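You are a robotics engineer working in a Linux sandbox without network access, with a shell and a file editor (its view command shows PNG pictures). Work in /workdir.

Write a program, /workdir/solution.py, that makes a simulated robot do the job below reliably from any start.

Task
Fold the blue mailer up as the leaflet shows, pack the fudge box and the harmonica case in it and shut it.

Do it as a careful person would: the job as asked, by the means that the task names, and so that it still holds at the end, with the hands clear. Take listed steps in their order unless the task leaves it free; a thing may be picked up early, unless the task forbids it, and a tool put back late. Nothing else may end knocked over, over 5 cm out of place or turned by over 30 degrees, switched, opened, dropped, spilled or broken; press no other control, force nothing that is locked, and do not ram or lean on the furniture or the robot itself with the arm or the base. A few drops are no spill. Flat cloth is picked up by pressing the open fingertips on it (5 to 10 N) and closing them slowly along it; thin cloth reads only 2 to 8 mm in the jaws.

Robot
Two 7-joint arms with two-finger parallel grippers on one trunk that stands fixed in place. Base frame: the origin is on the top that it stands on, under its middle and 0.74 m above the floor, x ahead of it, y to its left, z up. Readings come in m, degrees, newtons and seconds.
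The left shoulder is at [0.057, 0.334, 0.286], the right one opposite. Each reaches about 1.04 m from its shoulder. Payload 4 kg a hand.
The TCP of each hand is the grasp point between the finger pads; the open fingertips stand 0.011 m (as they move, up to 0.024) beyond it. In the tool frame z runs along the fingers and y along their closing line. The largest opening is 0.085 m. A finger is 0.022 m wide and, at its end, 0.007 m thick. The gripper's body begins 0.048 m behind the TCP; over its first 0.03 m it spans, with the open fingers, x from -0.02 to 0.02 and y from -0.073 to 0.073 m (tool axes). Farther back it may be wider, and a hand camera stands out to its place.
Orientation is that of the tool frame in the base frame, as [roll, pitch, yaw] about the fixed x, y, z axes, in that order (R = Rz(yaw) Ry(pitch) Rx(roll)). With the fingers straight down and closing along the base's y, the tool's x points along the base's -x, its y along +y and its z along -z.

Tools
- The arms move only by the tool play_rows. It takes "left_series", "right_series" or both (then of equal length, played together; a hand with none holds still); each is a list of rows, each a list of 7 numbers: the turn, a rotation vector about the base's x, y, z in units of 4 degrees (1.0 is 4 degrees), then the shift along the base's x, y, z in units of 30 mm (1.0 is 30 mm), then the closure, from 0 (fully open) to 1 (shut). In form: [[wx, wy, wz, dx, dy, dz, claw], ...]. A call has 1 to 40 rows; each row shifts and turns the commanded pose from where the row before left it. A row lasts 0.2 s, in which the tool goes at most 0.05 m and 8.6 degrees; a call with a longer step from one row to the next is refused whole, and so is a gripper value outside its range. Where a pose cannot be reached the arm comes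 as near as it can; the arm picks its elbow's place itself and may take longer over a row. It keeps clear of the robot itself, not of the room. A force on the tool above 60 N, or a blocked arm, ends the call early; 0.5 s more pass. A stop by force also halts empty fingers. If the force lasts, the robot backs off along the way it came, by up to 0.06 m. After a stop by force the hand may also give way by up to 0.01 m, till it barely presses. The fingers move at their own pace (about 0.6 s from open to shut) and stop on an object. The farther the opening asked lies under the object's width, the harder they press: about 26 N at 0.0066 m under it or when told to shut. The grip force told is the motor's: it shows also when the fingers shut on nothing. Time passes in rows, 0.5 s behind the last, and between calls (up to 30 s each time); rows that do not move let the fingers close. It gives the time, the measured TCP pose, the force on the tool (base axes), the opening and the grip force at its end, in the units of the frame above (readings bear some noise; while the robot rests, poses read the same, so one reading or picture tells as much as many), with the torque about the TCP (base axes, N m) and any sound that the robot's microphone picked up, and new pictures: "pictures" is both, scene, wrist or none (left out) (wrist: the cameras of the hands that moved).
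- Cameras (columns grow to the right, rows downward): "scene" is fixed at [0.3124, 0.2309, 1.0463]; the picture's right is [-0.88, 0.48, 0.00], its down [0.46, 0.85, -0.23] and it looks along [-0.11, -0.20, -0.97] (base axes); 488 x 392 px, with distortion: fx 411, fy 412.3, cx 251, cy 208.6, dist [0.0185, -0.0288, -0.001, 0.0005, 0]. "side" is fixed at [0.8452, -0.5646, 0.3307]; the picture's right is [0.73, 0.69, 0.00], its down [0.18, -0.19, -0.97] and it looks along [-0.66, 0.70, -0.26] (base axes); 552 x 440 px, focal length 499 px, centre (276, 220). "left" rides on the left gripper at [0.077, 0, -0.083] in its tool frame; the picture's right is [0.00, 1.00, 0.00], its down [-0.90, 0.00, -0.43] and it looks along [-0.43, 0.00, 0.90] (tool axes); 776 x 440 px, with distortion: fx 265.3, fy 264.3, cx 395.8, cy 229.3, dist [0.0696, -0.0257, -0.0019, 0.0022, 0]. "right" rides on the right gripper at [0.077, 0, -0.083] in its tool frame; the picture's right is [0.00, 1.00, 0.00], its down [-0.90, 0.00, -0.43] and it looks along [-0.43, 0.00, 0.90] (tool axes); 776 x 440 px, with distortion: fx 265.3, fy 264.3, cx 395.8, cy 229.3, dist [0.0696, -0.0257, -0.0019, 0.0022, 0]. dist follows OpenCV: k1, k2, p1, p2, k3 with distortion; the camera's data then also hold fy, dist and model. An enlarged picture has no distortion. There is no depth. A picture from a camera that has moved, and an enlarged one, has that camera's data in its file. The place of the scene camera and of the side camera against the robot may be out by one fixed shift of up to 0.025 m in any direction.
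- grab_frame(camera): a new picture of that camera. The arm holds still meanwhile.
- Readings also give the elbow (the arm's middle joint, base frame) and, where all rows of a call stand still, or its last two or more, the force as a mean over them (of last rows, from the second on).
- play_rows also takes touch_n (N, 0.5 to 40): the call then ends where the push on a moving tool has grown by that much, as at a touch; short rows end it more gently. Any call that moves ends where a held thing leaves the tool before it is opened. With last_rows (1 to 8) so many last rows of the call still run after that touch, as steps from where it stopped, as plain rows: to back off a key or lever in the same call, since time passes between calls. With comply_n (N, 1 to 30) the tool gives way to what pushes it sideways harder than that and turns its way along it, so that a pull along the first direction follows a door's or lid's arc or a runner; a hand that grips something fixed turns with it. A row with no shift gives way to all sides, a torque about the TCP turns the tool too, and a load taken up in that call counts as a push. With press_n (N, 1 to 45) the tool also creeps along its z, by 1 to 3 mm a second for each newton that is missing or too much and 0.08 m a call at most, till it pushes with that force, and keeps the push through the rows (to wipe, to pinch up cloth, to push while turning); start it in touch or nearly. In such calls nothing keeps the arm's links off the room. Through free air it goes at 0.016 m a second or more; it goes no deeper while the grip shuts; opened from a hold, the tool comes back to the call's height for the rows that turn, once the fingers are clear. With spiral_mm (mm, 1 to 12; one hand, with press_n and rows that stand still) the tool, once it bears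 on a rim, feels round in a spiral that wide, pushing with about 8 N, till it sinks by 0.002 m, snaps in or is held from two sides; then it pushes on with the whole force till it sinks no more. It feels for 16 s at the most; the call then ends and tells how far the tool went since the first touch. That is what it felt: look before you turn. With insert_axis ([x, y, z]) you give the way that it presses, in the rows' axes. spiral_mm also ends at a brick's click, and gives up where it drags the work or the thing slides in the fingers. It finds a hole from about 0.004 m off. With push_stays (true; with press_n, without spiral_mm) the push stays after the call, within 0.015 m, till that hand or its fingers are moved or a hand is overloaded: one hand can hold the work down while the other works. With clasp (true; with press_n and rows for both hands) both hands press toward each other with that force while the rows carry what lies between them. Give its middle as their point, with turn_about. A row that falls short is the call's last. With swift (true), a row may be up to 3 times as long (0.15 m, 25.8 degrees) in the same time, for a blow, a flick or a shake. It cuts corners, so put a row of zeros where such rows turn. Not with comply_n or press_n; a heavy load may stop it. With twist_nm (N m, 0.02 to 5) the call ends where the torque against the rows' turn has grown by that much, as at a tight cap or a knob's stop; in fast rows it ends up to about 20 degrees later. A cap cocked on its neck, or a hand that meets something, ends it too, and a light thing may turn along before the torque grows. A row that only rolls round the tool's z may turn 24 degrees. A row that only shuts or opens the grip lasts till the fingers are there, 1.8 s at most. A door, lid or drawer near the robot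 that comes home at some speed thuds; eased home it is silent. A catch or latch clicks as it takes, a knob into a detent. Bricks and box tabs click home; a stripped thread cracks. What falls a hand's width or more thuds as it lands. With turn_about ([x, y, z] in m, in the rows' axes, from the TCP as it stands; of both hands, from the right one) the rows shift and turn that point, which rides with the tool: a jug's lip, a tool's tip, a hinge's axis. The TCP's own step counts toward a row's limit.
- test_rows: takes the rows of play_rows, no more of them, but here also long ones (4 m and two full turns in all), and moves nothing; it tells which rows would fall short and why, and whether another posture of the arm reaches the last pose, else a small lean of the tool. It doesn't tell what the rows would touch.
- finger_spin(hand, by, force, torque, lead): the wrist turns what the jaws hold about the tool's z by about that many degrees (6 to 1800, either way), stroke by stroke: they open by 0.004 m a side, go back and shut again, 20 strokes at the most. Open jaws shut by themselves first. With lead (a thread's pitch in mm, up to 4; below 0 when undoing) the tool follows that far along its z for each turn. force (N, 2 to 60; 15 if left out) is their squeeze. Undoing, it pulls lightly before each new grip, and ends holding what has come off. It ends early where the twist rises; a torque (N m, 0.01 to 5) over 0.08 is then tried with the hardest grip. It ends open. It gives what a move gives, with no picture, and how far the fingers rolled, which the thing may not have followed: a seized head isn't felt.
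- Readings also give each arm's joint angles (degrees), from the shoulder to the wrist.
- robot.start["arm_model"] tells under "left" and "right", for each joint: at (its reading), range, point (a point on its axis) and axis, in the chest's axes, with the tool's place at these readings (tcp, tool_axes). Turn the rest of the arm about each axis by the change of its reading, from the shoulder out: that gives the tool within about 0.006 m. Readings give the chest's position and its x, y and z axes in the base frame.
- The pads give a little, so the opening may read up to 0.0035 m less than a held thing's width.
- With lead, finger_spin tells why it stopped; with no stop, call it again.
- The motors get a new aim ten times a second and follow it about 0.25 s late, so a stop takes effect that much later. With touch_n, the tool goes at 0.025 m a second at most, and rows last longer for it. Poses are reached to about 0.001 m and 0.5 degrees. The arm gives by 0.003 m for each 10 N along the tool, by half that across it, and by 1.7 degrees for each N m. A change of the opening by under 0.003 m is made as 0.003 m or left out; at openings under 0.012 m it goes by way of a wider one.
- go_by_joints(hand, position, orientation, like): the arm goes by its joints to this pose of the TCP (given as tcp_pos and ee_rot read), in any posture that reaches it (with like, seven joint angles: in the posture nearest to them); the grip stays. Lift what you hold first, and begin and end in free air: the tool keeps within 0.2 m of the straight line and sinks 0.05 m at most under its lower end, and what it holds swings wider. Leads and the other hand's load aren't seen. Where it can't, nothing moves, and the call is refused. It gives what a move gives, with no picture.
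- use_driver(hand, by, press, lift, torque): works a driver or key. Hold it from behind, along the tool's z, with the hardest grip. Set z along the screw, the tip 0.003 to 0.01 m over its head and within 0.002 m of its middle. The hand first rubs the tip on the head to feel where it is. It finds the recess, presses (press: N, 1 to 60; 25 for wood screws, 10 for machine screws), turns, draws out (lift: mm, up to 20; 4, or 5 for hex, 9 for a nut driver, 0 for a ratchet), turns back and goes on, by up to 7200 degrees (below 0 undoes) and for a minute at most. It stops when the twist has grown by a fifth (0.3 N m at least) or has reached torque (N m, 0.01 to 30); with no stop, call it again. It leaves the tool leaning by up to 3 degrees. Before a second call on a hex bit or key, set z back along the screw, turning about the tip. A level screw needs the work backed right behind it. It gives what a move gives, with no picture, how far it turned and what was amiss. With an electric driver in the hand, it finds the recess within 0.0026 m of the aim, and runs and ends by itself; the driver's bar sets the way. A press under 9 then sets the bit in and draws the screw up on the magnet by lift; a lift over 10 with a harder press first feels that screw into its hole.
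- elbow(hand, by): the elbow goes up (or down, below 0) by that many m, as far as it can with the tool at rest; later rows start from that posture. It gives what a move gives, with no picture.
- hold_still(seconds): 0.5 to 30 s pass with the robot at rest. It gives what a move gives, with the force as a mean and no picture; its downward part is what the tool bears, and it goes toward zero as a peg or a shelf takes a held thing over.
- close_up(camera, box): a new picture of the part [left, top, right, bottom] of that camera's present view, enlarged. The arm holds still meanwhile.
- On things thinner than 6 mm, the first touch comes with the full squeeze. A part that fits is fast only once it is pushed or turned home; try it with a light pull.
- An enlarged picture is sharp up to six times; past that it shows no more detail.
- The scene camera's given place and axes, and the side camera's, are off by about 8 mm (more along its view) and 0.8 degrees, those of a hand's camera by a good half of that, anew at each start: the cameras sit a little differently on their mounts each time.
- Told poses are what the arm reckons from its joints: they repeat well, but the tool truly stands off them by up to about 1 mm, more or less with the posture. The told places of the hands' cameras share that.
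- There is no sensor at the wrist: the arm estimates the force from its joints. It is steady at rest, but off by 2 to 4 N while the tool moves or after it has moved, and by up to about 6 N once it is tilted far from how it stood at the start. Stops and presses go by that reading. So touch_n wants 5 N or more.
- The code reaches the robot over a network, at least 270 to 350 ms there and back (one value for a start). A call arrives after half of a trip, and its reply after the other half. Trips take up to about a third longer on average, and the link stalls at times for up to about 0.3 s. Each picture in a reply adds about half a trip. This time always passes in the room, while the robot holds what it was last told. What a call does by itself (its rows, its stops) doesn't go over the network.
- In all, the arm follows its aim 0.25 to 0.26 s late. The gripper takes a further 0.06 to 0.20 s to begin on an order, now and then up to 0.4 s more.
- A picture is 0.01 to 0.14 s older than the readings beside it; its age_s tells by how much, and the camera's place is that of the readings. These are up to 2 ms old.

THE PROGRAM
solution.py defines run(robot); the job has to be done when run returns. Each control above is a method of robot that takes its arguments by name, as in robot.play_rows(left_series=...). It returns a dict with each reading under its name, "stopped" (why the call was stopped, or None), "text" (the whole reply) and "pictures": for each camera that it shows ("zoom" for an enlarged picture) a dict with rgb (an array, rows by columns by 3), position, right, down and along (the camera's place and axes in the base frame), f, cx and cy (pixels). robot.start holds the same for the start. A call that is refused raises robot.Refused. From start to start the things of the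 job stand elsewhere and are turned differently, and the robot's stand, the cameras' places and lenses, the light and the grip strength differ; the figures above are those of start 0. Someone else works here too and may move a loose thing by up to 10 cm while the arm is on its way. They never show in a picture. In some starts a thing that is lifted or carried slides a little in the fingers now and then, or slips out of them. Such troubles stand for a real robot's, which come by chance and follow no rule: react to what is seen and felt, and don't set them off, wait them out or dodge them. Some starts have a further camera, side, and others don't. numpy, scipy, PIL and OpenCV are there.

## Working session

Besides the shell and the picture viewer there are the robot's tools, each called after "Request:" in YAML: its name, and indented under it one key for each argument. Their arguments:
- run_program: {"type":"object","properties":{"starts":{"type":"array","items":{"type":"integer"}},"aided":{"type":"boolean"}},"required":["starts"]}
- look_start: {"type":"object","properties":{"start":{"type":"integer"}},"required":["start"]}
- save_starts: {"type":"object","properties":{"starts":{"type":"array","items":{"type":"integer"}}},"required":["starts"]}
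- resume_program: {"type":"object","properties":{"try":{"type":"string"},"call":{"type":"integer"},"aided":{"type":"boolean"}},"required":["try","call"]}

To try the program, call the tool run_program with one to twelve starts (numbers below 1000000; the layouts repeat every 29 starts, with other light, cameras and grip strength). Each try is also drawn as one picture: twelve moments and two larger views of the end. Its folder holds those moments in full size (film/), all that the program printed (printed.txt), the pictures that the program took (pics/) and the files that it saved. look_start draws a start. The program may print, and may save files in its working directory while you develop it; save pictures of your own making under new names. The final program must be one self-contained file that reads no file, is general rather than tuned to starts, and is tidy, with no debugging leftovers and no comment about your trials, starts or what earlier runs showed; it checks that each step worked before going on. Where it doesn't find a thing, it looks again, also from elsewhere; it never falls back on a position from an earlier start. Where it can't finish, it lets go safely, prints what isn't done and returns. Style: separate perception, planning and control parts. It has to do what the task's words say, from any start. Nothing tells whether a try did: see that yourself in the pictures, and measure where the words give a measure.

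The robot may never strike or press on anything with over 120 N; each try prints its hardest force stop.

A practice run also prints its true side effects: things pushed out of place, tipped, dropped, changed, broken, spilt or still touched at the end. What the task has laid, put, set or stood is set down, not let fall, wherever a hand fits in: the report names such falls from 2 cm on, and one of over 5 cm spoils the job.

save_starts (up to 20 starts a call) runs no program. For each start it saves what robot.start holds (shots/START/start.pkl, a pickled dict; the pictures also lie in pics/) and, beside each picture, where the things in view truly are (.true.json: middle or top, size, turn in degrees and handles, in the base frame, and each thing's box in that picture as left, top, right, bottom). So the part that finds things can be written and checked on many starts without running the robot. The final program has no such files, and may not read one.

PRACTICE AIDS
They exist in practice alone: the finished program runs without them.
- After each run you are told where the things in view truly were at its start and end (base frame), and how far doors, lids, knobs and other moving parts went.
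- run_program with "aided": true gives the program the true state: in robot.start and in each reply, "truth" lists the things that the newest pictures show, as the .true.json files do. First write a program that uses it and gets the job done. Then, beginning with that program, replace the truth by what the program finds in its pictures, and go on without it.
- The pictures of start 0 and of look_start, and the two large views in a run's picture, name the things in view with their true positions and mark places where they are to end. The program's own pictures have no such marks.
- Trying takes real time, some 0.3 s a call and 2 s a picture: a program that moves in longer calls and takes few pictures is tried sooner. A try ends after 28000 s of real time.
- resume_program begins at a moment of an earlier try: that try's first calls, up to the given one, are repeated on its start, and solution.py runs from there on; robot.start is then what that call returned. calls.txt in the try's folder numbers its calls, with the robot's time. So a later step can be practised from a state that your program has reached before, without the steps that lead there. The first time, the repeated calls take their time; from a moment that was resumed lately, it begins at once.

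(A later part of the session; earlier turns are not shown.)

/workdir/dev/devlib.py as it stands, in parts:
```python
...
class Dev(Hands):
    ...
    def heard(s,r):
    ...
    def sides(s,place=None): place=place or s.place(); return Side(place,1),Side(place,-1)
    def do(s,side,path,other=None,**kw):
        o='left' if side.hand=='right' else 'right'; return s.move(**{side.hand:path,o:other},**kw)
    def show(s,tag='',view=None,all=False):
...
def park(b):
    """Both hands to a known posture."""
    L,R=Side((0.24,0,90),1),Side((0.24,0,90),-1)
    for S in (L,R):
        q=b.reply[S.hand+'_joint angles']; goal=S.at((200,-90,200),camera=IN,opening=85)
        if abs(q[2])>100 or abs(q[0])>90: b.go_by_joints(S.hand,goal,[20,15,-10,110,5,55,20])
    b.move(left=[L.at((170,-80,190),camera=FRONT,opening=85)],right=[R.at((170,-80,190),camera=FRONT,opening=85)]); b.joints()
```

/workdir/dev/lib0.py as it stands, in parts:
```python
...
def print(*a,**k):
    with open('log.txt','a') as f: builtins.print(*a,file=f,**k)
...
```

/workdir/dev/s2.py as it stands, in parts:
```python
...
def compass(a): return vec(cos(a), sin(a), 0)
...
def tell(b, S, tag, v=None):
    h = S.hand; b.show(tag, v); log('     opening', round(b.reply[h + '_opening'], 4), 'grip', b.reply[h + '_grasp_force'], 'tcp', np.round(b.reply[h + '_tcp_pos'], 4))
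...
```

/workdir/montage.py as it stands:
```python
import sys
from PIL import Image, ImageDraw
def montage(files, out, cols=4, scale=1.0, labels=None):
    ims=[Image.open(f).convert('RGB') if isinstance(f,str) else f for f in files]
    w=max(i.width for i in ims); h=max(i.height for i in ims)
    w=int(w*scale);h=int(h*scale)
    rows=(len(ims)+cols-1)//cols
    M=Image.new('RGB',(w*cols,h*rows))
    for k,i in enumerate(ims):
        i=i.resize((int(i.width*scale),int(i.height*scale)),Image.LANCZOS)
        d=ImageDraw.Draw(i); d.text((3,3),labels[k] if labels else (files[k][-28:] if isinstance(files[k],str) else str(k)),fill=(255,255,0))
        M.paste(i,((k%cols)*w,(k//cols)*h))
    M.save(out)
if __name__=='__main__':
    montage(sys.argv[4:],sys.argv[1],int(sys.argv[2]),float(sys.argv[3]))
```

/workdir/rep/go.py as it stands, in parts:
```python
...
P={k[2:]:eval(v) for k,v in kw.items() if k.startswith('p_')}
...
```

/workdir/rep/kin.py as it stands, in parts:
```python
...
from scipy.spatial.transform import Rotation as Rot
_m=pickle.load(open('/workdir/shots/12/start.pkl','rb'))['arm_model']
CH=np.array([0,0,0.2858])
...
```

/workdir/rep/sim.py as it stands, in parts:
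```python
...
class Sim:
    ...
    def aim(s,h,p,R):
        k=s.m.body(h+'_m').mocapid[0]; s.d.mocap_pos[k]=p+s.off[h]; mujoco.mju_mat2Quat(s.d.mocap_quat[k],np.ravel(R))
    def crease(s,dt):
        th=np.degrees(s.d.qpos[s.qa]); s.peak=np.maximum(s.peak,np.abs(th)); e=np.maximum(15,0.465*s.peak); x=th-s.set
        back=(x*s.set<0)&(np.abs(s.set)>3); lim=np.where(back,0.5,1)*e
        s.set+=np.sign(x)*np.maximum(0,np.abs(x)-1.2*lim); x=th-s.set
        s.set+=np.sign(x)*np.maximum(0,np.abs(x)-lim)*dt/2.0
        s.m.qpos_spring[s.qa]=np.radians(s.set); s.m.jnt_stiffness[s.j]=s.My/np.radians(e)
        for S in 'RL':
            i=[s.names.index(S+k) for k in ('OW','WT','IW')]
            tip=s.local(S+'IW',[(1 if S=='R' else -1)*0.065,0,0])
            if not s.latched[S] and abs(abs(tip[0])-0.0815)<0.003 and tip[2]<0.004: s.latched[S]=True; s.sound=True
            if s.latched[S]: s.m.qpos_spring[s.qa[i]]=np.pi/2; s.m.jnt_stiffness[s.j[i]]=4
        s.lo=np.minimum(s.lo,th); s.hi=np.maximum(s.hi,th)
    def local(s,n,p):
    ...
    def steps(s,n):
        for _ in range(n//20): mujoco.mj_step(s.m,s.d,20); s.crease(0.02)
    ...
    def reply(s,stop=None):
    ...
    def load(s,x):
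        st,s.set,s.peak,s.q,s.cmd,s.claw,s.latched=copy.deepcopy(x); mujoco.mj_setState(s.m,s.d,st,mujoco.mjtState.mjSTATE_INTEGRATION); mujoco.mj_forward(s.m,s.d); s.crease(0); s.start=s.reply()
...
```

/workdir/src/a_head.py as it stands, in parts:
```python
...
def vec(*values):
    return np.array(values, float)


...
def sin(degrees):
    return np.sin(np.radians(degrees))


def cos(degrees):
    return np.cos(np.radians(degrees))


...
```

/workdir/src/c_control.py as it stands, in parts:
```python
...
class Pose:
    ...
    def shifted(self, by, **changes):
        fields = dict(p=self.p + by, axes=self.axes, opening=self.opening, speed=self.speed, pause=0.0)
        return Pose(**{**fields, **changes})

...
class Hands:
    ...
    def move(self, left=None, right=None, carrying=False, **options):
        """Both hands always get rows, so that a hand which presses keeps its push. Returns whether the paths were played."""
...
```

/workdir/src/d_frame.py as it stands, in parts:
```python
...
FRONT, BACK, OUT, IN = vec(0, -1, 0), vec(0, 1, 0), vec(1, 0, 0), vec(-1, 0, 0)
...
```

```bash
cd /workdir && cat dev/s2.py
```

```text
def press(S, p, force=28, high=0.12, **kw):
    """Come down on the card at p and bear on it."""
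    top = S.at((p[0], p[1], 3), **kw)
    return [top.at_height(high), top.at_height(0.012), top.at_height(0.002 - force / 3200, speed=0.04, pause=0.2)]
def rise(b, S, by=0.1): return [b.aim[S.hand].shifted(vec(0, 0, by), speed=0.2)]
def compass(a): return vec(cos(a), sin(a), 0)
STD = P.get('std', (0.27, 0.01, 90))
STAY = dict(camera=FRONT, forward=15, opening=60)
HOLD = dict(camera=FRONT, forward=6, opening=60)
def front_push(L, a, r=50, z=0, **kw):
    return L.at((30, -54 - r * cos(a) - 8, r * sin(a) + 1 + z), camera=FRONT, forward=20, opening=0, **kw)
def pinch(S, z, opening, t=0, a=0, r=108, **kw):
    return S.at((45, 54 - r * cos(a) - z * sin(t), r * sin(a) + z * cos(t) + 1.5), camera=OUT, forward=t, opening=opening, **kw)

def front(b):
    L, R = b.sides()
    def edge(a, r, z=0, **kw):
        return L.at((40, -54 - r * cos(a), r * sin(a) + z), camera=OUT, forward=6, opening=55, finger=FRONT, **kw)
    push = lambda *a, **k: front_push(L, *a, **k)
    b.move(left=[L.at((200, -130, 150), camera=compass(-45), opening=55)], right=press(R, (0, 38), camera=BACK, forward=-12, opening=85, force=32))
    b.move(left=[edge(0, 72, 60), edge(0, 72, 12)])
    b.do(L, [edge(0, 72, -2.5, speed=30), edge(0, 57, -2.5, speed=20)] + [edge(a, 57, z, speed=40) for a, z in ((5, -2.5), (15, -2), (30, -2), (50, -2))]); b.show('45')
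    b.do(L, [edge(35, 62), edge(25, 80), edge(25, 80, 50), push(20, 85, 50), push(9, 80), push(9, 68)])
    b.do(L, [push(a, r, speed=50) for a, r in ((20, 58), (35, 54), (50, 52), (70, 50), (90, 50), (105, 50), (120, 50), (130, 50))])
    b.do(L, [push(a, 52, speed=80) for a in (100, 75, 50)] + [push(50, 52, 70)]); b.show('free')

def swing(b):
    L, R = b.sides()
    b.move(left=[pinch(L, 100, 45, 25), pinch(L, 38, 45, 25, speed=80), pinch(L, 38, 20, 25, speed=60), pinch(L, 38, 0, 25, speed=50, pause=0.6), pinch(L, 38, 0, 8)]); b.show('pinch')
    G, H = Side(STD, 1), Side(STD, -1)
    hold = dict(camera=BACK, forward=-10, opening=0)
    b.move(right=rise(b, R, 0.03))
    b.move(left=[pinch(G, 38, 0, 8, speed=60)], right=[H.at((65, 108, 40), **hold)])
    b.move(right=press(H, (65, 108), force=30, high=0.03, **hold))
    b.move(left=[pinch(G, 38, 0, t, a, speed=80) for a, t in ((10, 5), (20, 0), (30, 0), (45, 0), (60, 0), (75, 0), (86, 0))] + [pinch(G, 38, 0, 0, P.get('sa', 99), speed=40, pause=3.6)]); b.show('swing', (70, 15, .5))
    b.move(left=[pinch(G, 38, 0, 0, a, speed=80) for a in (85, 70, 55)])
    b.move(right=[H.at((65, 108, 30), **hold), H.at((85, 108, 150), camera=BACK, forward=0), H.at((200, 0, 180), camera=IN, forward=15)])
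    out = Side((0.35, STD[1], 90), 1)
    b.move(left=[pinch(out, 38, 0, 0, a, speed=100) for a in (55, 40, 25, 12)] + [pinch(G, 38, 0, 0, 8, speed=80), pinch(G, 38, 0, 10, speed=50)]); b.show('down')
    b.move(right=press(H, (202, 15), force=35, camera=FRONT, forward=15, opening=0))
    b.move(left=[pinch(G, 38, 0, 30), pinch(G, 38, 50, 40, speed=60), pinch(G, 100, 50, 40)]); b.show('let go')

def back(b):
    L, R = b.sides()
    def at(a, z=0, r=204, **kw):
        p = (50, 66 + 226 * cos(a), 226 * sin(a) - 22 + z) if a <= 90 else (50, 66 + r * cos(a), r * sin(a) + z)
        return L.at(p, camera=compass(-45), opening=0, **kw)
    b.move(left=[L.at((60, -40, 230), camera=compass(-45), forward=10), at(50, 70), at(35, 85), at(35)]); b.show('behind', (90, 5, .6))
    b.move(left=[at(a, speed=80) for a in (45, 60, 75, 90)]); b.show('90')
    way = ((105, 204), (120, 200), (132, 190), (133, 120), (132, 60))
    b.move(left=[at(a, r=r, speed=80) for a, r in way]); b.show('135')
    b.move(left=[at(140, r=58, speed=40), at(P.get('ba', 147), r=56, speed=30, pause=3.6)]); b.show('over', (90, 5, .6))
    b.move(left=[at(a, r=r, speed=100) for a, r in way[::-1]] + [at(90), at(70), at(70, 70)]); b.show('free', (90, 5, .6))

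def front2(b):
    L, R = b.sides(); push = lambda *a, **k: front_push(L, *a, **k)
    b.move(left=[L.at((80, -100, 270), camera=FRONT, forward=15), L.at((120, -140, 150), camera=FRONT, forward=20)], right=rise(b, R, 0.12))
    b.move(right=[R.at((140, -10, 130), **HOLD), R.at((95, 0, 100), **HOLD), R.at((95, 0, 30), **HOLD)] + press(R, (95, 24), force=35, high=0.02, **HOLD))
    b.do(L, [push(20, 85, 50), push(9, 80), push(9, 68)] + [push(a, r, speed=60) for a, r in ((20, 58), (35, 54), (50, 52), (70, 50), (90, 50), (105, 50), (120, 50), (130, 50))] + [push(P.get('fa', 149), 50, speed=30, pause=3.6)]); b.show('over')
    b.do(L, [push(a, 52, speed=80) for a in (140, 120, 100, 80, 70)] + [push(70, 52, 70)]); b.show('free')

def back_ear(b, S):
    at = lambda p, lean, **kw: S.at(p, camera=compass(-45), forward=0.75 * lean, outward=0.6 * lean, **kw)
    def back(f, lean, z, d=39, **kw): return at((85 + d * cos(f) + 11 * sin(f), 59 - d * sin(f) + 11 * cos(f), z), lean, **kw)
    b.do(S, [at((150, -20, 110), 25), at((165, 40, 60), 38), at((158, 100, 28), 42), at((118, 100, 28), 42, speed=60)]); b.show('behind')
    b.do(S, [back(f, le, z, speed=60) for f, le, z in ((0, 42, 28), (20, 40, 28), (45, 35, 28), (70, 30, 31), (95, 22, 31), (115, 20, 28), (130, 18, 17))] + [back(P.get('ea', 148), 15, 10, speed=40, pause=3)]); b.show('over', (40, 40, .4))
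    b.do(S, [back(f, le, z, speed=80) for f, le, z in ((130, 18, 16), (115, 20, 28), (95, 22, 32), (70, 25, 32))] + [at((130, 10, 35), 25), at((140, 0, 100), 15)]); b.show('free')
def front_ear(b, S):
    def front(f, z=9, d=39, **kw):
        return S.at((85 + d * cos(f) + 11 * sin(f), -56 + d * sin(f) - 11 * cos(f), z), camera=compass(90 + max(f, 10)), forward=(24 if f < 90 else 16) * cos(f), outward=18 * sin(max(f, 0)), **kw)
    b.do(S, [S.at((140, -100, 100), camera=IN, forward=20), front(-60, 85, 55), front(-60, 9, 55), front(-30)] + [front(f, speed=60) for f in (0, 20, 45)]); b.show('45', (70, 20, .4)); b.joints()
    b.do(S, [front(f, speed=60) for f in (70, 95, 120, 135)] + [front(P.get('ea', 148), speed=40, pause=3)]); b.show('over', (40, 40, .4))
    b.do(S, [front(f, speed=80) for f in (135, 120, 95, 65)] + [front(65, 110)]); b.show('free', (40, 40, .4))
def ears(b, S): front_ear(b, S); back_ear(b, S)
def fe1(b): front_ear(b, b.sides()[0])
def be1(b): back_ear(b, b.sides()[0])

def tell(b, S, tag, v=None):
    h = S.hand; b.show(tag, v); log('     opening', round(b.reply[h + '_opening'], 4), 'grip', b.reply[h + '_grasp_force'], 'tcp', np.round(b.reply[h + '_tcp_pos'], 4))
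def raise_wall(b, S):
    def at(X, z, opening=55, finger=OUT, forward=10, outward=0, **kw):
        return S.at((X, -3, z), camera=FRONT, forward=forward, outward=outward, opening=opening, finger=finger, **kw)
    def edge(a, r, dz=0, **kw): return at(158 + r * cos(a), r * sin(a) + dz, forward=12, outward=5, **kw)
    def held(o, opening=0, **kw): return at(88.2 + 71.5 * cos(o), 44 + 64 * sin(o), opening, None, **kw)
    low = lambda r, z, **kw: edge(0, r, **kw).at_height(z * MM)
    b.do(S, [at(200, 120), edge(0, 75, 60), low(75, 8), low(75, -2.5, speed=30), low(58, -2.5, speed=20)])
    b.do(S, [edge(a, r, speed=40) for a, r in ((5, 58), (15, 58), (30, 58), (50, 59), (65, 61))]); b.show('65')
    b.do(S, [edge(50, 70, speed=80), edge(35, 80), edge(25, 80, -24)]); b.show('let go')
    b.do(S, [edge(a, 66, -22, speed=50) for a in (27, 37, 50, 70)] + [at(162, 44, speed=50)]); b.show('90', (0, 10, .45))
    b.do(S, [at(162, 44, 14, speed=60), held(0, speed=40, pause=0.8)]); b.show('pinched')
    b.do(S, [held(o, speed=60) for o in (15, 30, 45, 60, 75)] + [held(89, speed=40, pause=2)]); b.show('raised')
    b.do(S, [held(70, speed=80), held(55, speed=80), held(55, 30, pause=0.4), at(140, 130, 30, None, speed=80)]); b.show('free', (0, 10, .45))
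def roll_wall(b, S):
    def at(X, z, opening, finger=IN, Y=28, forward=36, speed=60, **kw):
        return S.at((X, Y, z), camera=FRONT, forward=forward, opening=opening, finger=finger, speed=speed, **kw)
    b.do(S, [at(180, 135, 30, Y=0, forward=15, speed=200), at(180, 92, 30, Y=10, speed=200), at(140, 95, 40), at(105, 102, 55), at(80, 99, 65), at(62, 84, 65)]); b.show('swept', (0, 10, .45))
    b.do(S, [at(59, 72, 65), at(58, 58, 65)]); b.show('caught', (0, 10, .45))
    b.do(S, [at(58, 54, 32, speed=30), at(58, 40, 32, speed=40), at(60, 27, 30, speed=40)]); tell(b, S, 'down', (0, 10, .45))
    seat = lambda z, w, **kw: at(84, z, w, None, **{'speed': 20, **kw})
    z = 14; b.do(S, [seat(22, 16), seat(z, 16), seat(z, 0, speed=100, pause=0.8)]); tell(b, S, 'shut', (0, 10, .45))
    heard = b.sounds
    for k in range(3):
        for w in (13, 9, 0):
            if z > -8 and heard.count('click') < 2: z -= np.clip((40 + 5 * k + 2 * (w < 10) - b.force(S.hand)[2]) / 3, 0, 8)
            if w == 0 or heard.count('click') < 2: b.do(S, [seat(z, w, speed=100, pause=0.8)]); tell(b, S, f'w{w} z{z:.0f}'); heard += b.sounds
        if heard.count('click') >= 2 or b.sim: break
    else: raise Trouble('no click')
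    b.do(S, [seat(z + 3, 0)]); b.show('holding', (30, 30, .45))
def wall(b, S): raise_wall(b, S); roll_wall(b, S)
def wall1(b): wall(b, b.sides()[0])
def wall2(b): wall(b, b.sides()[1])
def ears1(b): ears(b, b.sides()[0])
def ears2(b):
    L, R = b.sides()
    b.move(left=press(L, (100, 12), force=35, high=0.1, **STAY))
    b.move(right=[R.at((95, 20, 20), **HOLD), R.at((95, 0, 30), **HOLD), R.at((95, 0, 100), **HOLD)]); b.show('swapped')
    ears(b, R)
def tap(b):
    S = b.sides()[1]; at = lambda Y, z, **k: S.at((86, Y, z), camera=FRONT, forward=25, **k)
    b.do(S, [at(25, 95), at(25, 63, speed=50, pause=0.2), at(25, 85), at(-28, 85), at(-28, 63, speed=50, pause=0.2), at(-28, 100)]); b.show('tapped', (30, 30, .45))
def swap3(b):
    L, R = b.sides(); g = lambda z, w, **k: R.at((85, 10, z), camera=FRONT, forward=15, opening=w, **k)
    b.move(right=[g(100, 30), g(30, 30, speed=80), g(30, 0, speed=50, pause=0.8)])
    b.move(left=[L.at((100, 12, 100), **STAY)], right=[g(25, 0, speed=30)]); b.show('swapped')
def reseat(b):
    L, R = b.sides()
    b.move(left=[L.at((95, 20, 12), **HOLD)] + press(L, (100, 12), force=35, high=0.012, **STAY)); b.show('reseat')
def tapx(b):
    S = b.sides()[1]; at = lambda Y, z, **k: S.at((86, Y, z), camera=FRONT, forward=25, **k)
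    for Y in (38, -25):
        b.do(S, [at(Y, 95), at(Y, 72, speed=50)])
        for z in (66, 61, 56):
            b.do(S, [at(Y, z, speed=30, pause=0.2)]); b.show(f'Y{Y} z{z}', all=True)
        b.snap(f'Y{Y}', half=0.09, at=(-85, 0, 60))
        b.do(S, [at(Y, 95, speed=50)]); b.show('up', all=True)
def hold_ears(b, S):
    g = lambda Y, z, w, X=85.5, **k: S.at((X, Y, z), camera=FRONT, forward=22, opening=w, **k)
    b.do(S, [g(20, 110, 50, 90), g(20, 28, 50, 90), g(20, 28, 0, speed=100, pause=0.6), g(13, 12, 0, speed=40)]); b.show('back ear')
    b.do(S, [g(13, 12, 30, speed=100, pause=0.2), g(-12, 28, 30), g(-12, 28, 0, speed=100, pause=0.6), g(-4, 12, 0, speed=40)]); b.show('front ear')
    b.do(S, [g(-4, 12, 30, speed=100, pause=0.2), g(6, 12, 30, speed=60)]); b.show('open')
    b.do(S, [g(6, 12, 0, speed=100, pause=0.6), g(6, -3, 0, speed=40)]); tell(b, S, 'both', (0, 10, .45))
def walls(b):
    L, R = b.sides()
    hold_ears(b, R)
    b.move(left=[L.at((100, 12, 100), **STAY)]); b.show('swapped')
    raise_wall(b, L); roll_wall(b, L)
    b.move(right=[b.aim['right'].shifted(vec(0, 0, 0.011))]); b.move(right=[b.aim['right'].shifted(0, opening=0.03, pause=0.4), b.aim['right'].shifted(vec(0, 0, 0.1), opening=0.03)]); b.show('swapped')
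    raise_wall(b, R); roll_wall(b, R)
def release(b):
    for h in HANDS: b.move(**{h: [b.aim[h].shifted(vec(0, 0, 0.009))]})
    b.move(**{h: [b.aim[h].shifted(0, opening=0.03, pause=0.4), b.aim[h].shifted(vec(0.02, 0, 0.1), opening=0.03)] for h in HANDS}); b.show('released', (30, 30, .45), all=True)
```

```bash
cd /workdir && tail -5 runs/043_start12/calls.txt && ls runs/043_start12 runs/043_start12/pics | head -60; cat last.sh; ls pics start0 start0/pics
```

```text
145 318.7 s close_up
146 319.9 s play_rows
147 320.9 s play_rows
148 323.3 s play_rows
149 323.6 s close_up
runs/043_start12:
aims.txt
calls.txt
film
film.png
log.txt
pics
printed.txt
solution.py
z01_both.png
z02_90.png
z03_free.png
z04_swept.png
z05_caught.png
z06_down.png
z07_shut.png
z08_holding.png
z09_90.png
z10_free.png
z11_swept.png
z12_caught.png
z13_down.png
z14_shut.png
z15_holding.png
z16_released.png

runs/043_start12/pics:
096_scene.json
096_scene.png
097_side.json
097_side.png
100_side.json
100_side.png
102_side.json
102_side.png
105_side.json
105_side.png
107_side.json
107_side.png
109_side.json
109_side.png
110_zoom.json
110_zoom.png
113_side.json
113_side.png
117_side.json
117_side.png
119_side.json
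119_side.png
121_zoom.json
121_zoom.png
123_side.json
123_side.png
126_side.json
126_side.png
128_zoom.json
128_zoom.png
131_zoom.json
131_zoom.png
133_zoom.json
#!/bin/bash
cd /workdir; date; d=$(ls -d runs/* | tail -1); echo $d; cut -c1-${1:-200} $d/log.txt
pics:

start0:
pics

start0/pics:
000_left.json
000_left.png
000_right.json
000_right.png
000_scene.json
000_scene.png
000_side.json
000_side.png
```

View /workdir/runs/043_start12/film.png

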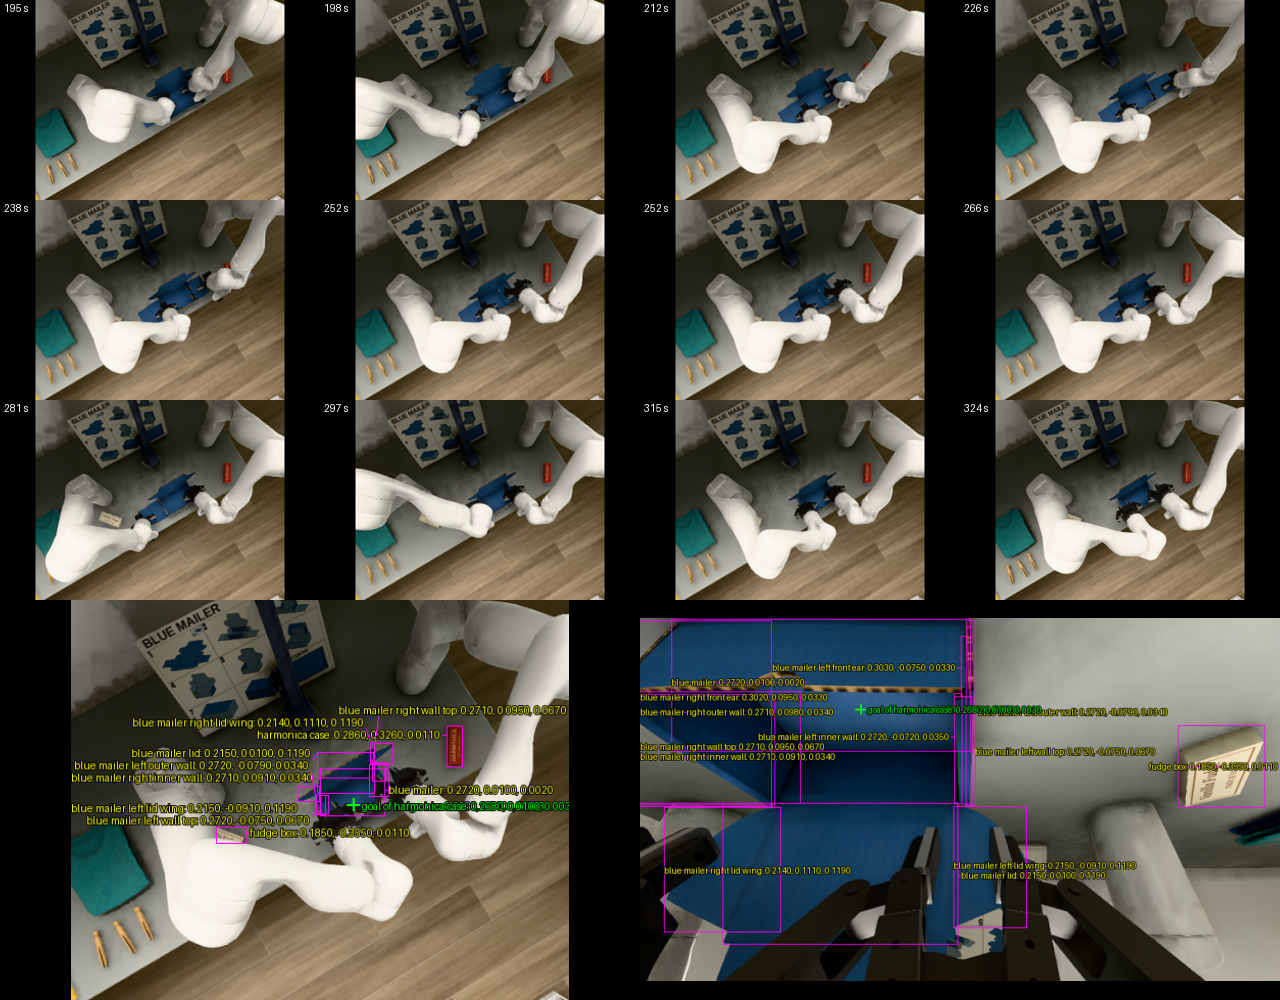

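View /workdir/runs/043_start12/z16_released.png

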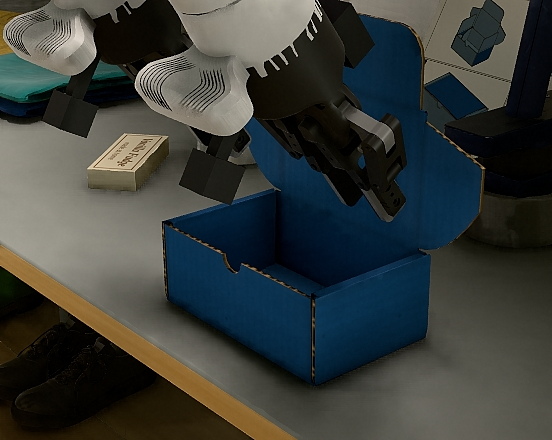

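```bash
cd /workdir && cat >> dev/s2.py <<'E'

# ---- lid
HINGE = vec(55.5, 67)
def along(a): return vec(-sin(a), cos(a))
def normal(a): return vec(cos(a), sin(a))
def grip_wall(b, S):
    g = lambda z, w, **k: S.at((85, -20, z), camera=FRONT, forward=30, opening=w, **k)
    b.do(S, [S.at((110, -60, 130), camera=FRONT, forward=30, opening=35), g(90, 35), g(40, 35, speed=80), g(40, 0, speed=60, pause=0.6), g(37, 0, speed=30)]); tell(b, S, 'grip wall')
def free_wall(b, S):
    g = lambda Y, z, w, **k: S.at((85, Y, z), camera=FRONT, forward=30, opening=w, **k)
    b.do(S, [g(-20, 40, 0), g(-20, 40, 35, speed=80, pause=0.2), g(-45, 95, 35), S.at((140, -70, 140), camera=FRONT, forward=25)])
def wing(b, S):
    def at(X, Y, z, forward, outward, **kw): return S.at((X, Y, z), camera=compass(-45), forward=forward, outward=outward, **kw)
    def push(f, lid, forward, outward, s=50, d=42, **kw):
        Y, z = HINGE + s * along(lid) + (11 * cos(f) - d * sin(f)) * normal(lid)
        return at(77 + d * cos(f) + 11 * sin(f), Y, z, forward, outward, **kw)
    b.do(S, [at(165, 0, 130, 28, 22), at(165, 85, 120, 28, 25), at(122, 85, 118, 28, 25, speed=80)]); b.show('behind', (60, 30, .45))
    way = ((0, 0, 28, 25), (20, 8, 28, 25), (45, 8, 28, 23), (70, 4, 28, 20), (95, 0, 30, 18), (120, -4, 32, 16), (145, -8, 32, 15))
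    b.do(S, [push(*w, speed=60) for w in way[:4]]); b.show('70', (60, 30, .45))
    b.do(S, [push(*w, speed=60) for w in way[4:]] + [push(P.get('wa', 172), P.get('wl', -14), 32, 15, speed=40, pause=3)]); b.show('over', (20, 50, .45))
    b.do(S, [push(*w, speed=80) for w in way[:2:-1]] + [at(140, -30, 130, 28, 15)]); b.show('free', (20, 50, .45))
def wings(b):
    L, R = b.sides()
    grip_wall(b, R); wing(b, L); grip_wall(b, L); free_wall(b, R); wing(b, R)
def tuck(b):
    L, R = b.sides(); lid0 = P.get('lid0', -8)
    def at(lid, fold, opening=0, r=25, **kw):
        Y, z = HINGE + 103 * along(lid) + r * along(lid + fold)
        return R.at((35, Y, z), camera=OUT, forward=lid + fold, opening=opening, **kw)
    b.do(R, [R.at((140, -20, 260), camera=compass(-45), forward=10, opening=60), at(lid0, 0, 60, 90), at(lid0, 0, 60, speed=80), at(lid0, 0, 0, speed=60, pause=0.6)]); tell(b, R, 'pinch', (70, 20, .5))
    lb = P.get('lb', -42)
    b.do(R, [at(lid0 + (lb - lid0) * k, 108 * k, speed=60) for k in np.arange(1, 9) / 8] + [at(lb, 108, pause=3)]); b.show('over', (70, 20, .5))
    b.do(R, [at(lb * (1 - 0.43 * k), 108 * (1 - 0.43 * k), speed=80) for k in (0.33, 0.66, 1)] + [at(lb * 0.57, 62, 40, speed=80), at(lb * 0.57, 62, 40, 90)]); b.show('free', (70, 20, .5))
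def steady(b, S):
    at = lambda z, **k: S.at((93, -25, z), camera=OUT, forward=25, outward=12, **k)
    b.do(S, [at(120), at(78), at(P.get('hz', 63), speed=30)]); b.show('steady', (70, 20, .5))
def shut(b):
    L, R = b.sides()
    free_wall(b, L); steady(b, L)
    def one(lid, s, forward=0, opening=85, up=0, **kw):
        Y, z = HINGE + s * along(lid) + 1.5 * normal(lid)
        return R.at((25, Y, z + up), camera=OUT, forward=forward, opening=opening, finger=BACK, **kw)
    def two(lid, fold, s, r, **kw):
        p = HINGE + s * along(lid) + 1.5 * normal(lid); q = HINGE + 103 * along(lid) + r * along(lid + fold) + 1.5 * normal(lid + fold)
        return one(lid, s, np.degrees(np.arctan2(p[1] - q[1], p[0] - q[0])), np.linalg.norm(p - q), **kw)
    b.do(R, [one(-38, 112, up=80), one(-38, 112, speed=80)]); b.show('behind', (90, 5, .5))
    b.do(R, [one(a, s, speed=80) for a, s in ((-20, 95), (0, 92), (15, 90), (30, 85))] + [one(45, 75, -8, 75, speed=60)]); b.show('45', (90, 5, .5))
    b.do(R, [two(47, 68, 75, 42, speed=40), two(51, 85, 70, 40, speed=40), two(52, 100, 65, 39, speed=40), two(52, 110, 62, 38, speed=40)]); b.show('folded', (90, 5, .35))
    b.do(R, [two(57, 110, 62, 36, speed=30), two(63, 110, 62, 34, speed=30)]); b.show('entered', (90, 5, .35))
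    b.do(R, [one(66, 64, 12, 70, speed=40), one(75, 75, 5, 75, speed=40), one(84, 85, 0, 75, speed=40), one(90, 85, 0, 75, up=-2, speed=20, pause=3)]); b.show('shut', (60, 20, .35))
    b.do(R, [one(90, 85, 0, 75, up=15, speed=30), one(90, 85, 0, 75, up=90)]); b.show('let go', (60, 20, .35))
    b.move(left=[b.aim['left'].shifted(vec(0, 0.02, 0.08), pause=5)]); b.show('end', (60, 20, .35), all=True)
E
python3 rep/go.py dev/s2.py fn=release,wings load=k5 save=k6 cols=5
```

```text
released t=269 M=270,9,2/89/0 BW=65 FW=83 LBE=90 LFE=94 LIW=90 LOW=93 LWT=88 RBE=90 RFE=93 RIW=90 ROW=92 RWT=88 l[0,0,0] r[0,0,0]
       r:heel+>LOW=30 r:pad+>LOW=41 r:heel->LIW=39 r:pad->LIW=64 | !  | 
grip wall t=273 M=272,7,2/89/0  l[0,0,0] r[0,-2,0]
       r:pad+>LOW=28 r:heel->LIW=3 r:pad->LIW=26 | !  | 
     opening 0.0103 grip 26.099999999999998 tcp [ 0.3005 -0.0768  0.0604]
behind t=276 M=272,7,2/89/0  l[0,0,0] r[0,-8,13]
       r:pad+>LOW=32 r:heel->LIW=10 r:pad->LIW=36 | !  | 
70 t=278 M=273,8,3/89/1  l[0,0,0] r[0,0,0]
       r:pad+>LOW=29 r:pad->LIW=33 r:heel->LIW=7 | !  | 
over t=284 M=273,8,4/89/2 LFE=92 l[0,0,0] r[0,1,0]
       r:pad+>LOW=31 r:heel->LIW=7 r:pad->LIW=32 r:heel+>LOW=3 | !  | 
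free t=287 M=273,8,4/89/2  l[0,0,0] r[0,-1,0]
       r:heel+>LOW=6 r:pad+>LOW=29 r:pad->LIW=27 r:heel->LIW=3 | !  | 
grip wall t=292 M=273,9,3/89/1  l[-1,-8,-1] r[1,8,1]
       r:heel+>LOW=9 r:pad+>LOW=32 r:pad->LIW=30 r:heel->LIW=10 l:heel+>RIW=13 l:pad+>RIW=31 l:pad->ROW=26 | !  | 
     opening 0.0105 grip 26.099999999999998 tcp [0.3037 0.0916 0.0576]
behind t=298 M=273,10,3/89/1 LFE=94 RLW=-2 l[0,0,2] r[0,0,0]
       l:pad->ROW=32 l:heel+>RIW=9 l:pad+>RIW=32 r:pad+>LOW=25 r:heel->LIW=7 r:pad->LIW=28 l:heel->ROW=3 | !  | 
70 t=300 M=273,10,2/89/1  l[-1,-1,4] r[0,0,0]
       l:pad->ROW=28 l:pad+>RIW=28 l:heel+>RIW=4 | !  | 
over t=306 M=273,9,4/89/2  l[-2,-3,4] r[0,0,0]
       l:pad->ROW=29 l:heel+>RIW=3 l:pad+>RIW=33 l:heel->ROW=6 | !  | 
free t=309 M=273,8,4/89/2  l[1,-5,9] r[0,0,0]
       l:heel->ROW=5 l:pad->ROW=28 l:pad+>RIW=30 | !  | 
wall 17s
```

```bash
cd /workdir && python3 - <<'E'
import re
s=open('rep/sim.py').read()
s=s.replace("        s.lo=np.minimum(s.lo,th)","""        if all(s.latched.values()):
            for n,a in (('FW',88.5),('BW',87.5)): i=s.names.index(n); s.m.qpos_spring[s.qa[i]]=np.radians(a); s.m.jnt_stiffness[s.j[i]]=8
        s.lo=np.minimum(s.lo,th)""")
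open('rep/sim.py','w').write(s)
E
cat >> dev/s2.py <<'E'
def erect(b):
    s = b.robot
    for n in s.names:
        if n[1:] in ('FE', 'BE', 'OW', 'WT', 'IW') or n in ('FW', 'BW'):
            i = s.names.index(n); a = 88 if len(n) == 2 else 90; s.d.qpos[s.qa[i]] = np.radians(a); s.set[i] = a - 3; s.peak[i] = 145
    s.latched = {'R': True, 'L': True}; s.crease(0); s.steps(1000); b.heard(s.reply()); park(b); b.show('erect', (30, 30, .45), all=True)
E
python3 rep/go.py dev/s2.py fn=erect save=k5i 'pose=(0.27,0.01,90)' && python3 rep/go.py dev/s2.py fn=wings load=k5i save=k6 cols=5
```

```text
   q [[2, 10, -34, 119, 7, 53, -39], [2, 10, -34, 119, 7, 53, -39]]
erect t=3 M=270,10,2/90/0 BW=87 FW=89 LBE=90 LFE=90 LIW=90 LOW=90 LWT=90 RBE=90 RFE=90 RIW=90 ROW=90 RWT=90 l[0,0,0] r[0,0,0]
        | !  | 
wall 0s
grip wall t=7 M=270,10,2/90/0  l[0,0,0] r[-2,-3,12]
       r:link->FW=11 r:pad+>LOW=30 r:pad->LIW=26 | !  | 
     opening 0.0092 grip 26.099999999999998 tcp [ 0.3017 -0.0748  0.0628]
behind t=11 M=269,10,2/90/0  l[0,0,0] r[-3,1,11]
       r:link->FW=7 r:pad+>LOW=35 r:pad->LIW=29 | !  | 
70 t=13 M=270,11,4/89/2 BW=90 lid=13 RLW=54 l[-3,5,0] r[1,-4,14]
       r:link->FW=5 r:pad+>LOW=34 r:pad->LIW=34 l:heel+>RLW=4 l:pad+>RLW=6 | !  | 
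over t=19 M=267,9,3/91/1 BW=85 lid=-9 RLW=159 l[2,3,1] r[2,-2,15]
       l:pad+>RLW=6 r:pad+>LOW=33 r:pad->LIW=34 r:link->FW=5 l:pad->RLW=5 | !  | 
free t=22 M=268,10,2/90/0 BW=87 lid=-2 RLW=92 l[0,0,0] r[5,1,18]
       r:link->FW=3 l:pad->RLW=3 r:pad+>LOW=31 r:pad->LIW=32 l:pad+>RLW=1 | !  | 
grip wall t=26 M=268,10,1/90/0  l[-2,0,12] r[-3,1,11]
       r:pad+>LOW=31 r:pad->LIW=26 l:link+>FW=7 l:heel->ROW=8 l:pad->ROW=23 l:pad+>RIW=26 | !  | 
     opening 0.0093 grip 26.099999999999998 tcp [0.3015 0.0952 0.0622]
behind t=32 M=267,10,2/90/0 lid=-0 l[-2,0,10] r[0,0,0]
       l:link+>FW=4 l:heel->ROW=9 l:pad->ROW=27 l:pad+>RIW=29 r:pad+>LOW=27 r:pad->LIW=28 r:link->FW=7 r:pad->LLW=0 | !  | 
70 t=35 M=269,9,5/91/2 BW=90 LLW=54 lid=13 l[2,2,13] r[-4,-4,0]
       r:pad->LLW=6 l:heel->ROW=5 l:pad->ROW=30 l:pad+>RIW=30 l:link+>FW=1 r:heel->LLW=1 | !  | 
over t=40 M=265,12,3/89/1 BW=86 LLW=157 lid=-9 l[2,4,14] r[2,-3,1]
       r:pad->LLW=6 l:pad->ROW=34 l:pad+>RIW=34 r:pad+>LLW=4 | !  | 
free t=43 M=267,10,2/90/0 BW=88 LLW=91 lid=-1 l[-3,0,10] r[0,0,0]
       r:pad+>LLW=3 l:pad->ROW=37 l:pad+>RIW=34 r:pad->LLW=1 | !  | 
wall 10s
```

```bash
cd /workdir && python3 - <<'E'
s=open('dev/s2.py').read()
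s=s.replace("S.at((85, -20, z), camera=FRONT, forward=30, opening=w, **k)","S.at((85, -8, z), camera=FRONT, forward=24, opening=w, **k)")
s=s.replace("[S.at((110, -60, 130), camera=FRONT, forward=30, opening=35), g(90, 35), g(40, 35, speed=80), g(40, 0, speed=60, pause=0.6), g(37, 0, speed=30)]","[S.at((110, -60, 130), camera=FRONT, forward=24, opening=35), g(85, 35).shifted(vec(0.02, 0, 0)), g(44, 35, speed=80), g(44, 0, speed=60, pause=0.6), g(39, 0, speed=30)]")
s=s.replace("S.at((85, Y, z), camera=FRONT, forward=30, opening=w, **k)\n    b.do(S, [g(-20, 40, 0), g(-20, 40, 35, speed=80, pause=0.2), g(-45, 95, 35)","S.at((85, Y, z), camera=FRONT, forward=24, opening=w, **k)\n    b.do(S, [g(-8, 43, 0), g(-8, 43, 35, speed=80, pause=0.2), g(-30, 90, 35)")
s=s.replace("P.get('wa', 172), P.get('wl', -14)","P.get('wa', 176), P.get('wl', -20)")
open('dev/s2.py','w').write(s)
E
python3 rep/go.py dev/s2.py fn=wings load=k5i save=k6 cols=5 | grep -v opening; python3 rep/go.py dev/s2.py fn=tuck,shut load=k6 cols=4
```

```text
grip wall t=7 M=270,10,2/90/0  l[0,0,0] r[3,1,14]
       r:pad+>LOW=26 r:pad->LIW=26 | !  | 
behind t=10 M=270,10,2/90/0  l[0,0,0] r[2,0,14]
       r:pad+>LOW=27 r:pad->LIW=28 | !  | 
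70 t=13 M=271,11,4/89/2 BW=90 lid=13 RLW=54 l[-4,3,0] r[1,0,12]
       r:pad+>LOW=34 r:pad->LIW=35 l:heel+>RLW=5 l:pad+>RLW=6 | !  | 
over t=19 M=266,9,3/91/1 BW=85 lid=-11 RLW=165 l[2,3,0] r[-2,-4,11]
       l:pad+>RLW=6 r:pad+>LOW=35 r:pad->LIW=34 l:pad->RLW=5 | !  | 
free t=22 M=269,10,2/90/0 BW=88 lid=-1 RLW=95 l[0,0,0] r[2,1,13]
       l:pad->RLW=3 r:pad+>LOW=36 r:pad->LIW=35 l:pad+>RLW=1 | !  | 
grip wall t=26 M=269,10,2/90/0  l[3,0,16] r[3,0,15]
       r:pad+>LOW=32 r:pad->LIW=30 l:pad->ROW=28 l:pad+>RIW=28 | !  | 
behind t=32 M=269,10,2/90/0  l[-4,0,8] r[0,0,0]
       l:pad->ROW=33 l:pad+>RIW=27 r:pad+>LOW=25 r:pad->LIW=26 | !  | 
70 t=35 M=270,9,4/91/2 BW=90 LLW=55 lid=12 l[-1,4,12] r[-3,-4,0]
       l:pad->ROW=32 l:pad+>RIW=30 r:pad->LLW=6 r:heel->LLW=2 | !  | 
over t=41 M=266,11,3/89/1 BW=85 LLW=165 lid=-11 l[-2,0,11] r[2,-2,1]
       r:pad->LLW=6 l:pad->ROW=32 l:pad+>RIW=31 r:pad+>LLW=5 | !  | 
free t=44 M=269,10,2/90/0 BW=88 LLW=95 lid=-1 l[1,0,13] r[0,0,0]
       r:pad+>LLW=3 l:pad->ROW=34 l:pad+>RIW=35 r:pad->LLW=1 | !  | 
wall 11s
pinch t=49 M=268,10,2/90/0 lid=-4 l[1,0,14] r[0,-2,2]
       l:pad->ROW=91 l:pad+>RIW=80 r:pad->tuck=30 r:pad+>tuck=30 | ! right j7=0 | 
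     opening 0.0026 grip 26.099999999999998 tcp [ 0.1921 -0.0249  0.2173]
over t=56 M=267,10,2/90/0 lid=-33 tuck=103 l[-4,0,13] r[0,4,7]
       r:pad+>tuck=94 r:pad->tuck=99 l:pad->ROW=34 l:pad+>RIW=38 r:heel+>tuck=8 r:heel->tuck=8 | ! fore-wrist=29 wrist-wrist=28 | 
free t=59 M=268,10,2/90/0 lid=-19 tuck=60 l[2,-1,14] r[0,0,0]
       r:heel+>tuck=8 r:pad+>tuck=31 r:heel->tuck=8 r:pad->tuck=33 l:pad->ROW=27 l:pad+>RIW=28 | ! wrist-wrist=28 fore-wrist=29 | 
steady t=66 M=268,10,2/90/0  l[-6,2,15] r[0,0,0]
       l:pad->ROW=27 l:pad+>RIW=26 l:pad+>RWT=18 | !  | 
behind t=69 M=267,10,2/90/0  l[-6,3,14] r[0,0,0]
       l:pad+>RWT=18 | !  | 
45 t=72 M=275,6,1/95/0 lid=37 tuck=47 l[-1,-1,15] r[1,-8,12]
       l:pad+>RWT=18 r:pad+>lid=17 r:pad->tuck=14 | !  | 
folded t=74 M=272,7,1/93/0 BW=85 lid=42 tuck=80 l[7,1,12] r[8,4,28]
       r:pad+>lid=31 r:pad->tuck=25 l:pad+>RWT=17 | !  | 
entered t=75 M=270,7,1/91/0 lid=52 tuck=76 l[7,0,12] r[9,4,24]
       r:pad+>lid=32 r:pad->tuck=21 l:pad+>RWT=19 | !  | 
shut t=81 M=271,8,2/90/0 BW=88 lid=92 tuck=-14 l[3,0,15] r[2,-4,3]
       r:pad+>lid=36 r:pad->tuck=27 l:pad+>RWT=21 | ! hand-hand=16 | 
let go t=83 M=271,8,2/90/0 lid=55 tuck=3 l[4,0,16] r[0,0,0]
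       r:pad+>lid=3 r:pad->tuck=3 l:pad+>RWT=17 | ! hand-hand=17 | 
end t=90 M=271,8,2/90/0 BW=88 FW=88 LBE=90 LFE=90 LIW=90 LLW=95 LOW=90 LWT=90 lid=55 RBE=90 RFE=90 RIW=90 RLW=95 ROW=90 RWT=90 tuck=3 l[0,0,0] r[0,0,0]
       l:pad+>RWT=15 | !  | 
wall 11s
```

View /workdir/v/a.png

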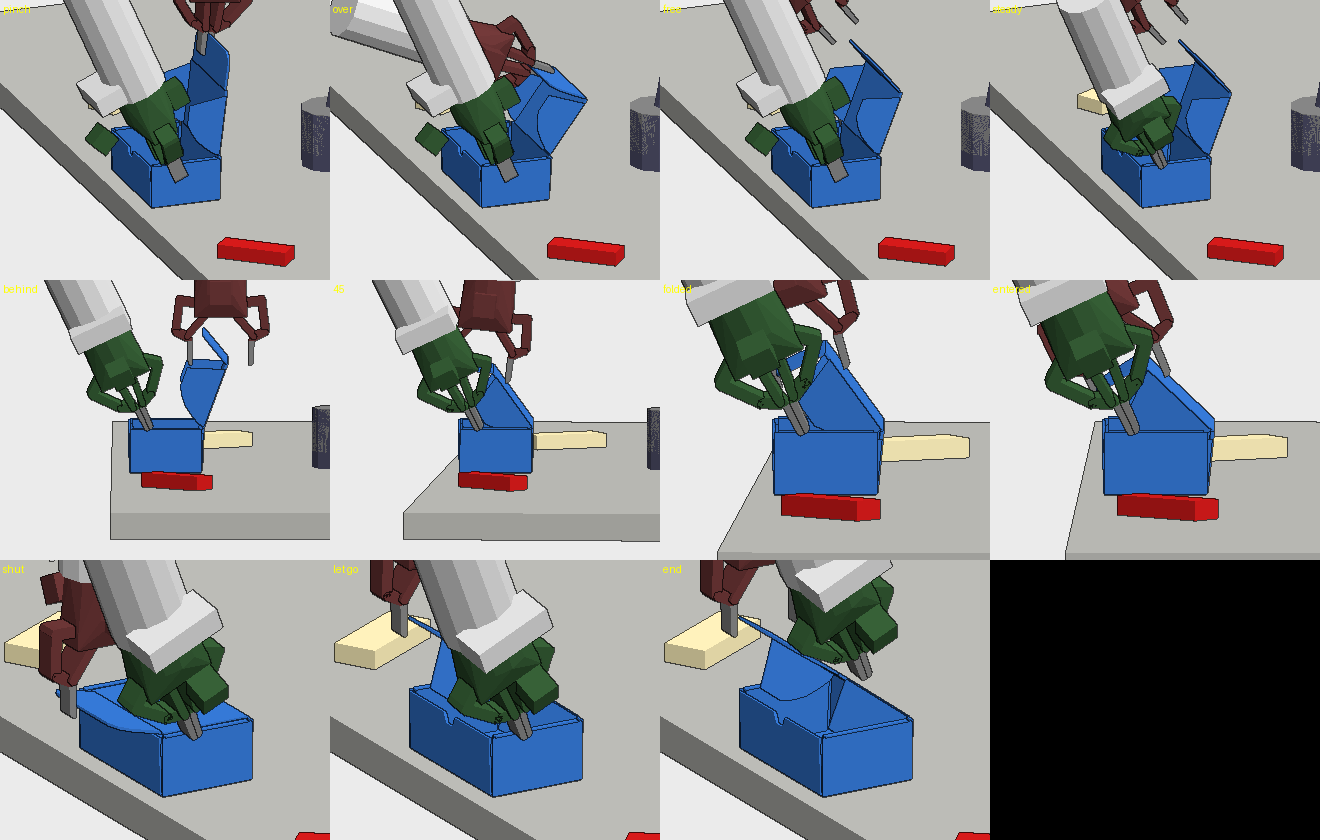

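```bash
cd /workdir && python3 - <<'E'
import pickle
print(pickle.load(open('shots/12/start.pkl','rb'))['arm_model']['right']['range'])
s=open('dev/s2.py').read()
s=s.replace("return R.at((35, Y, z), camera=OUT, forward=lid + fold, opening=opening, **kw)","return R.at((35, Y, z), camera=IN, forward=lid + fold, outward=15, opening=opening, **kw)")
s=s.replace("R.at((140, -20, 260), camera=compass(-45), forward=10, opening=60)","R.at((120, -10, 260), camera=compass(-120), forward=10, opening=60)")
s=s.replace("S.at((93, -25, z), camera=OUT, forward=25, outward=12, **k)","S.at((91, -28, z), camera=FRONT, forward=40, outward=15, **k)")
s=s.replace("return R.at((25, Y, z + up), camera=OUT, forward=forward, opening=opening, finger=BACK, **kw)","return R.at((25, Y, z + up), camera=IN, forward=forward, outward=5, opening=opening, finger=BACK, **kw)")
s=s.replace("((-20, 95), (0, 92), (15, 90), (30, 85))] + [one(45, 75, -8, 75, speed=60)])","((-20, 95), (0, 92), (15, 90), (30, 88))] + [one(42, 86, -8, speed=60), one(52, 84, -10, speed=60), one(52, 84, -10, 55, speed=60)])")
s=s.replace("[two(47, 68, 75, 42, speed=40), two(51, 85, 70, 40, speed=40)","[two(52, 68, 80, 40, speed=40), two(52, 85, 72, 40, speed=40)")
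open('dev/s2.py','w').write(s)
E
python3 rep/go.py dev/s2.py fn=tuck,shut load=k6 cols=4
```

```text
[[-175.0, 175.0], [-126.0, 126.0], [-175.0, 175.0], [2.0, 145.0], [-175.0, 175.0], [-117.0, 117.0], [-175.0, 175.0]]
pinch t=51 M=269,10,2/90/0 lid=-4 l[-2,0,10] r[0,1,-3]
       l:pad->ROW=91 l:pad+>RIW=80 r:heel+>tuck=6 r:pad+>tuck=23 r:heel->tuck=10 r:pad->tuck=20 | !  | 
     opening 0.0027 grip 26.099999999999998 tcp [ 0.1922 -0.0311  0.2163]
over t=58 M=266,11,2/90/0 lid=-34 tuck=104 l[-4,0,12] r[-2,1,9]
       r:heel+>tuck=12 r:pad+>tuck=28 r:heel->tuck=14 r:pad->tuck=32 l:pad->ROW=38 l:pad+>RIW=38 | ! hand-hand=16 | 
free t=61 M=268,10,2/90/0 lid=-19 tuck=60 l[2,-1,13] r[0,0,0]
       r:heel+>tuck=11 r:pad+>tuck=28 r:heel->tuck=12 r:pad->tuck=29 l:pad->ROW=33 l:pad+>RIW=30 | ! hand-hand=18 | 
steady t=66 M=268,10,1/90/0  l[12,0,31] r[0,0,0]
       l:pad->ROW=26 l:pad+>RIW=26 l:pad+>RWT=31 | !  | 
behind t=69 M=268,10,1/90/0 lid=-18 l[-7,4,24] r[0,0,0]
       l:pad+>RWT=31 | !  | 
45 t=73 M=280,4,1/98/0 lid=35 tuck=65 l[4,0,27] r[1,-10,15]
       l:pad+>RWT=31 r:pad->lid=33 l:knuckle+>tuck=17 r:pad+>tuck=27 | !  | 
folded t=75 M=279,5,1/97/0 lid=33 tuck=117 l[-2,-1,24] r[0,-14,21]
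       r:pad->lid=34 r:pad+>tuck=26 l:pad+>RWT=31 | !  | 
entered t=77 M=281,4,1/96/0 lid=54 tuck=129 l[5,0,27] r[3,-6,6]
       r:pad->lid=37 r:pad+>tuck=19 l:pad+>RWT=29 | !  | 
shut t=83 M=287,2,1/100/0 BW=91 FW=90 lid=85 tuck=49 l[2,-2,28] r[-1,12,16]
       r:pad->lid=18 r:pad+>tuck=4 l:pad+>RWT=29 | ! hand-hand=4 | 
let go t=84 M=288,1,3/101/1 BW=88 FW=89 lid=60 tuck=62 l[11,1,29] r[0,0,0]
       r:pad->lid=16 l:pad+>RWT=29 l:heel+>tuck=1 | ! hand-hand=6 | 
end t=91 M=289,1,2/101/0 BW=88 FW=89 LBE=90 LFE=90 LIW=90 LLW=95 LOW=90 LWT=90 lid=50 RBE=90 RFE=90 RIW=90 RLW=95 ROW=90 RWT=90 tuck=62 l[0,0,0] r[0,0,0]
       l:heel+>tuck=1 l:pad+>RWT=28 | !  | 
wall 12s
```

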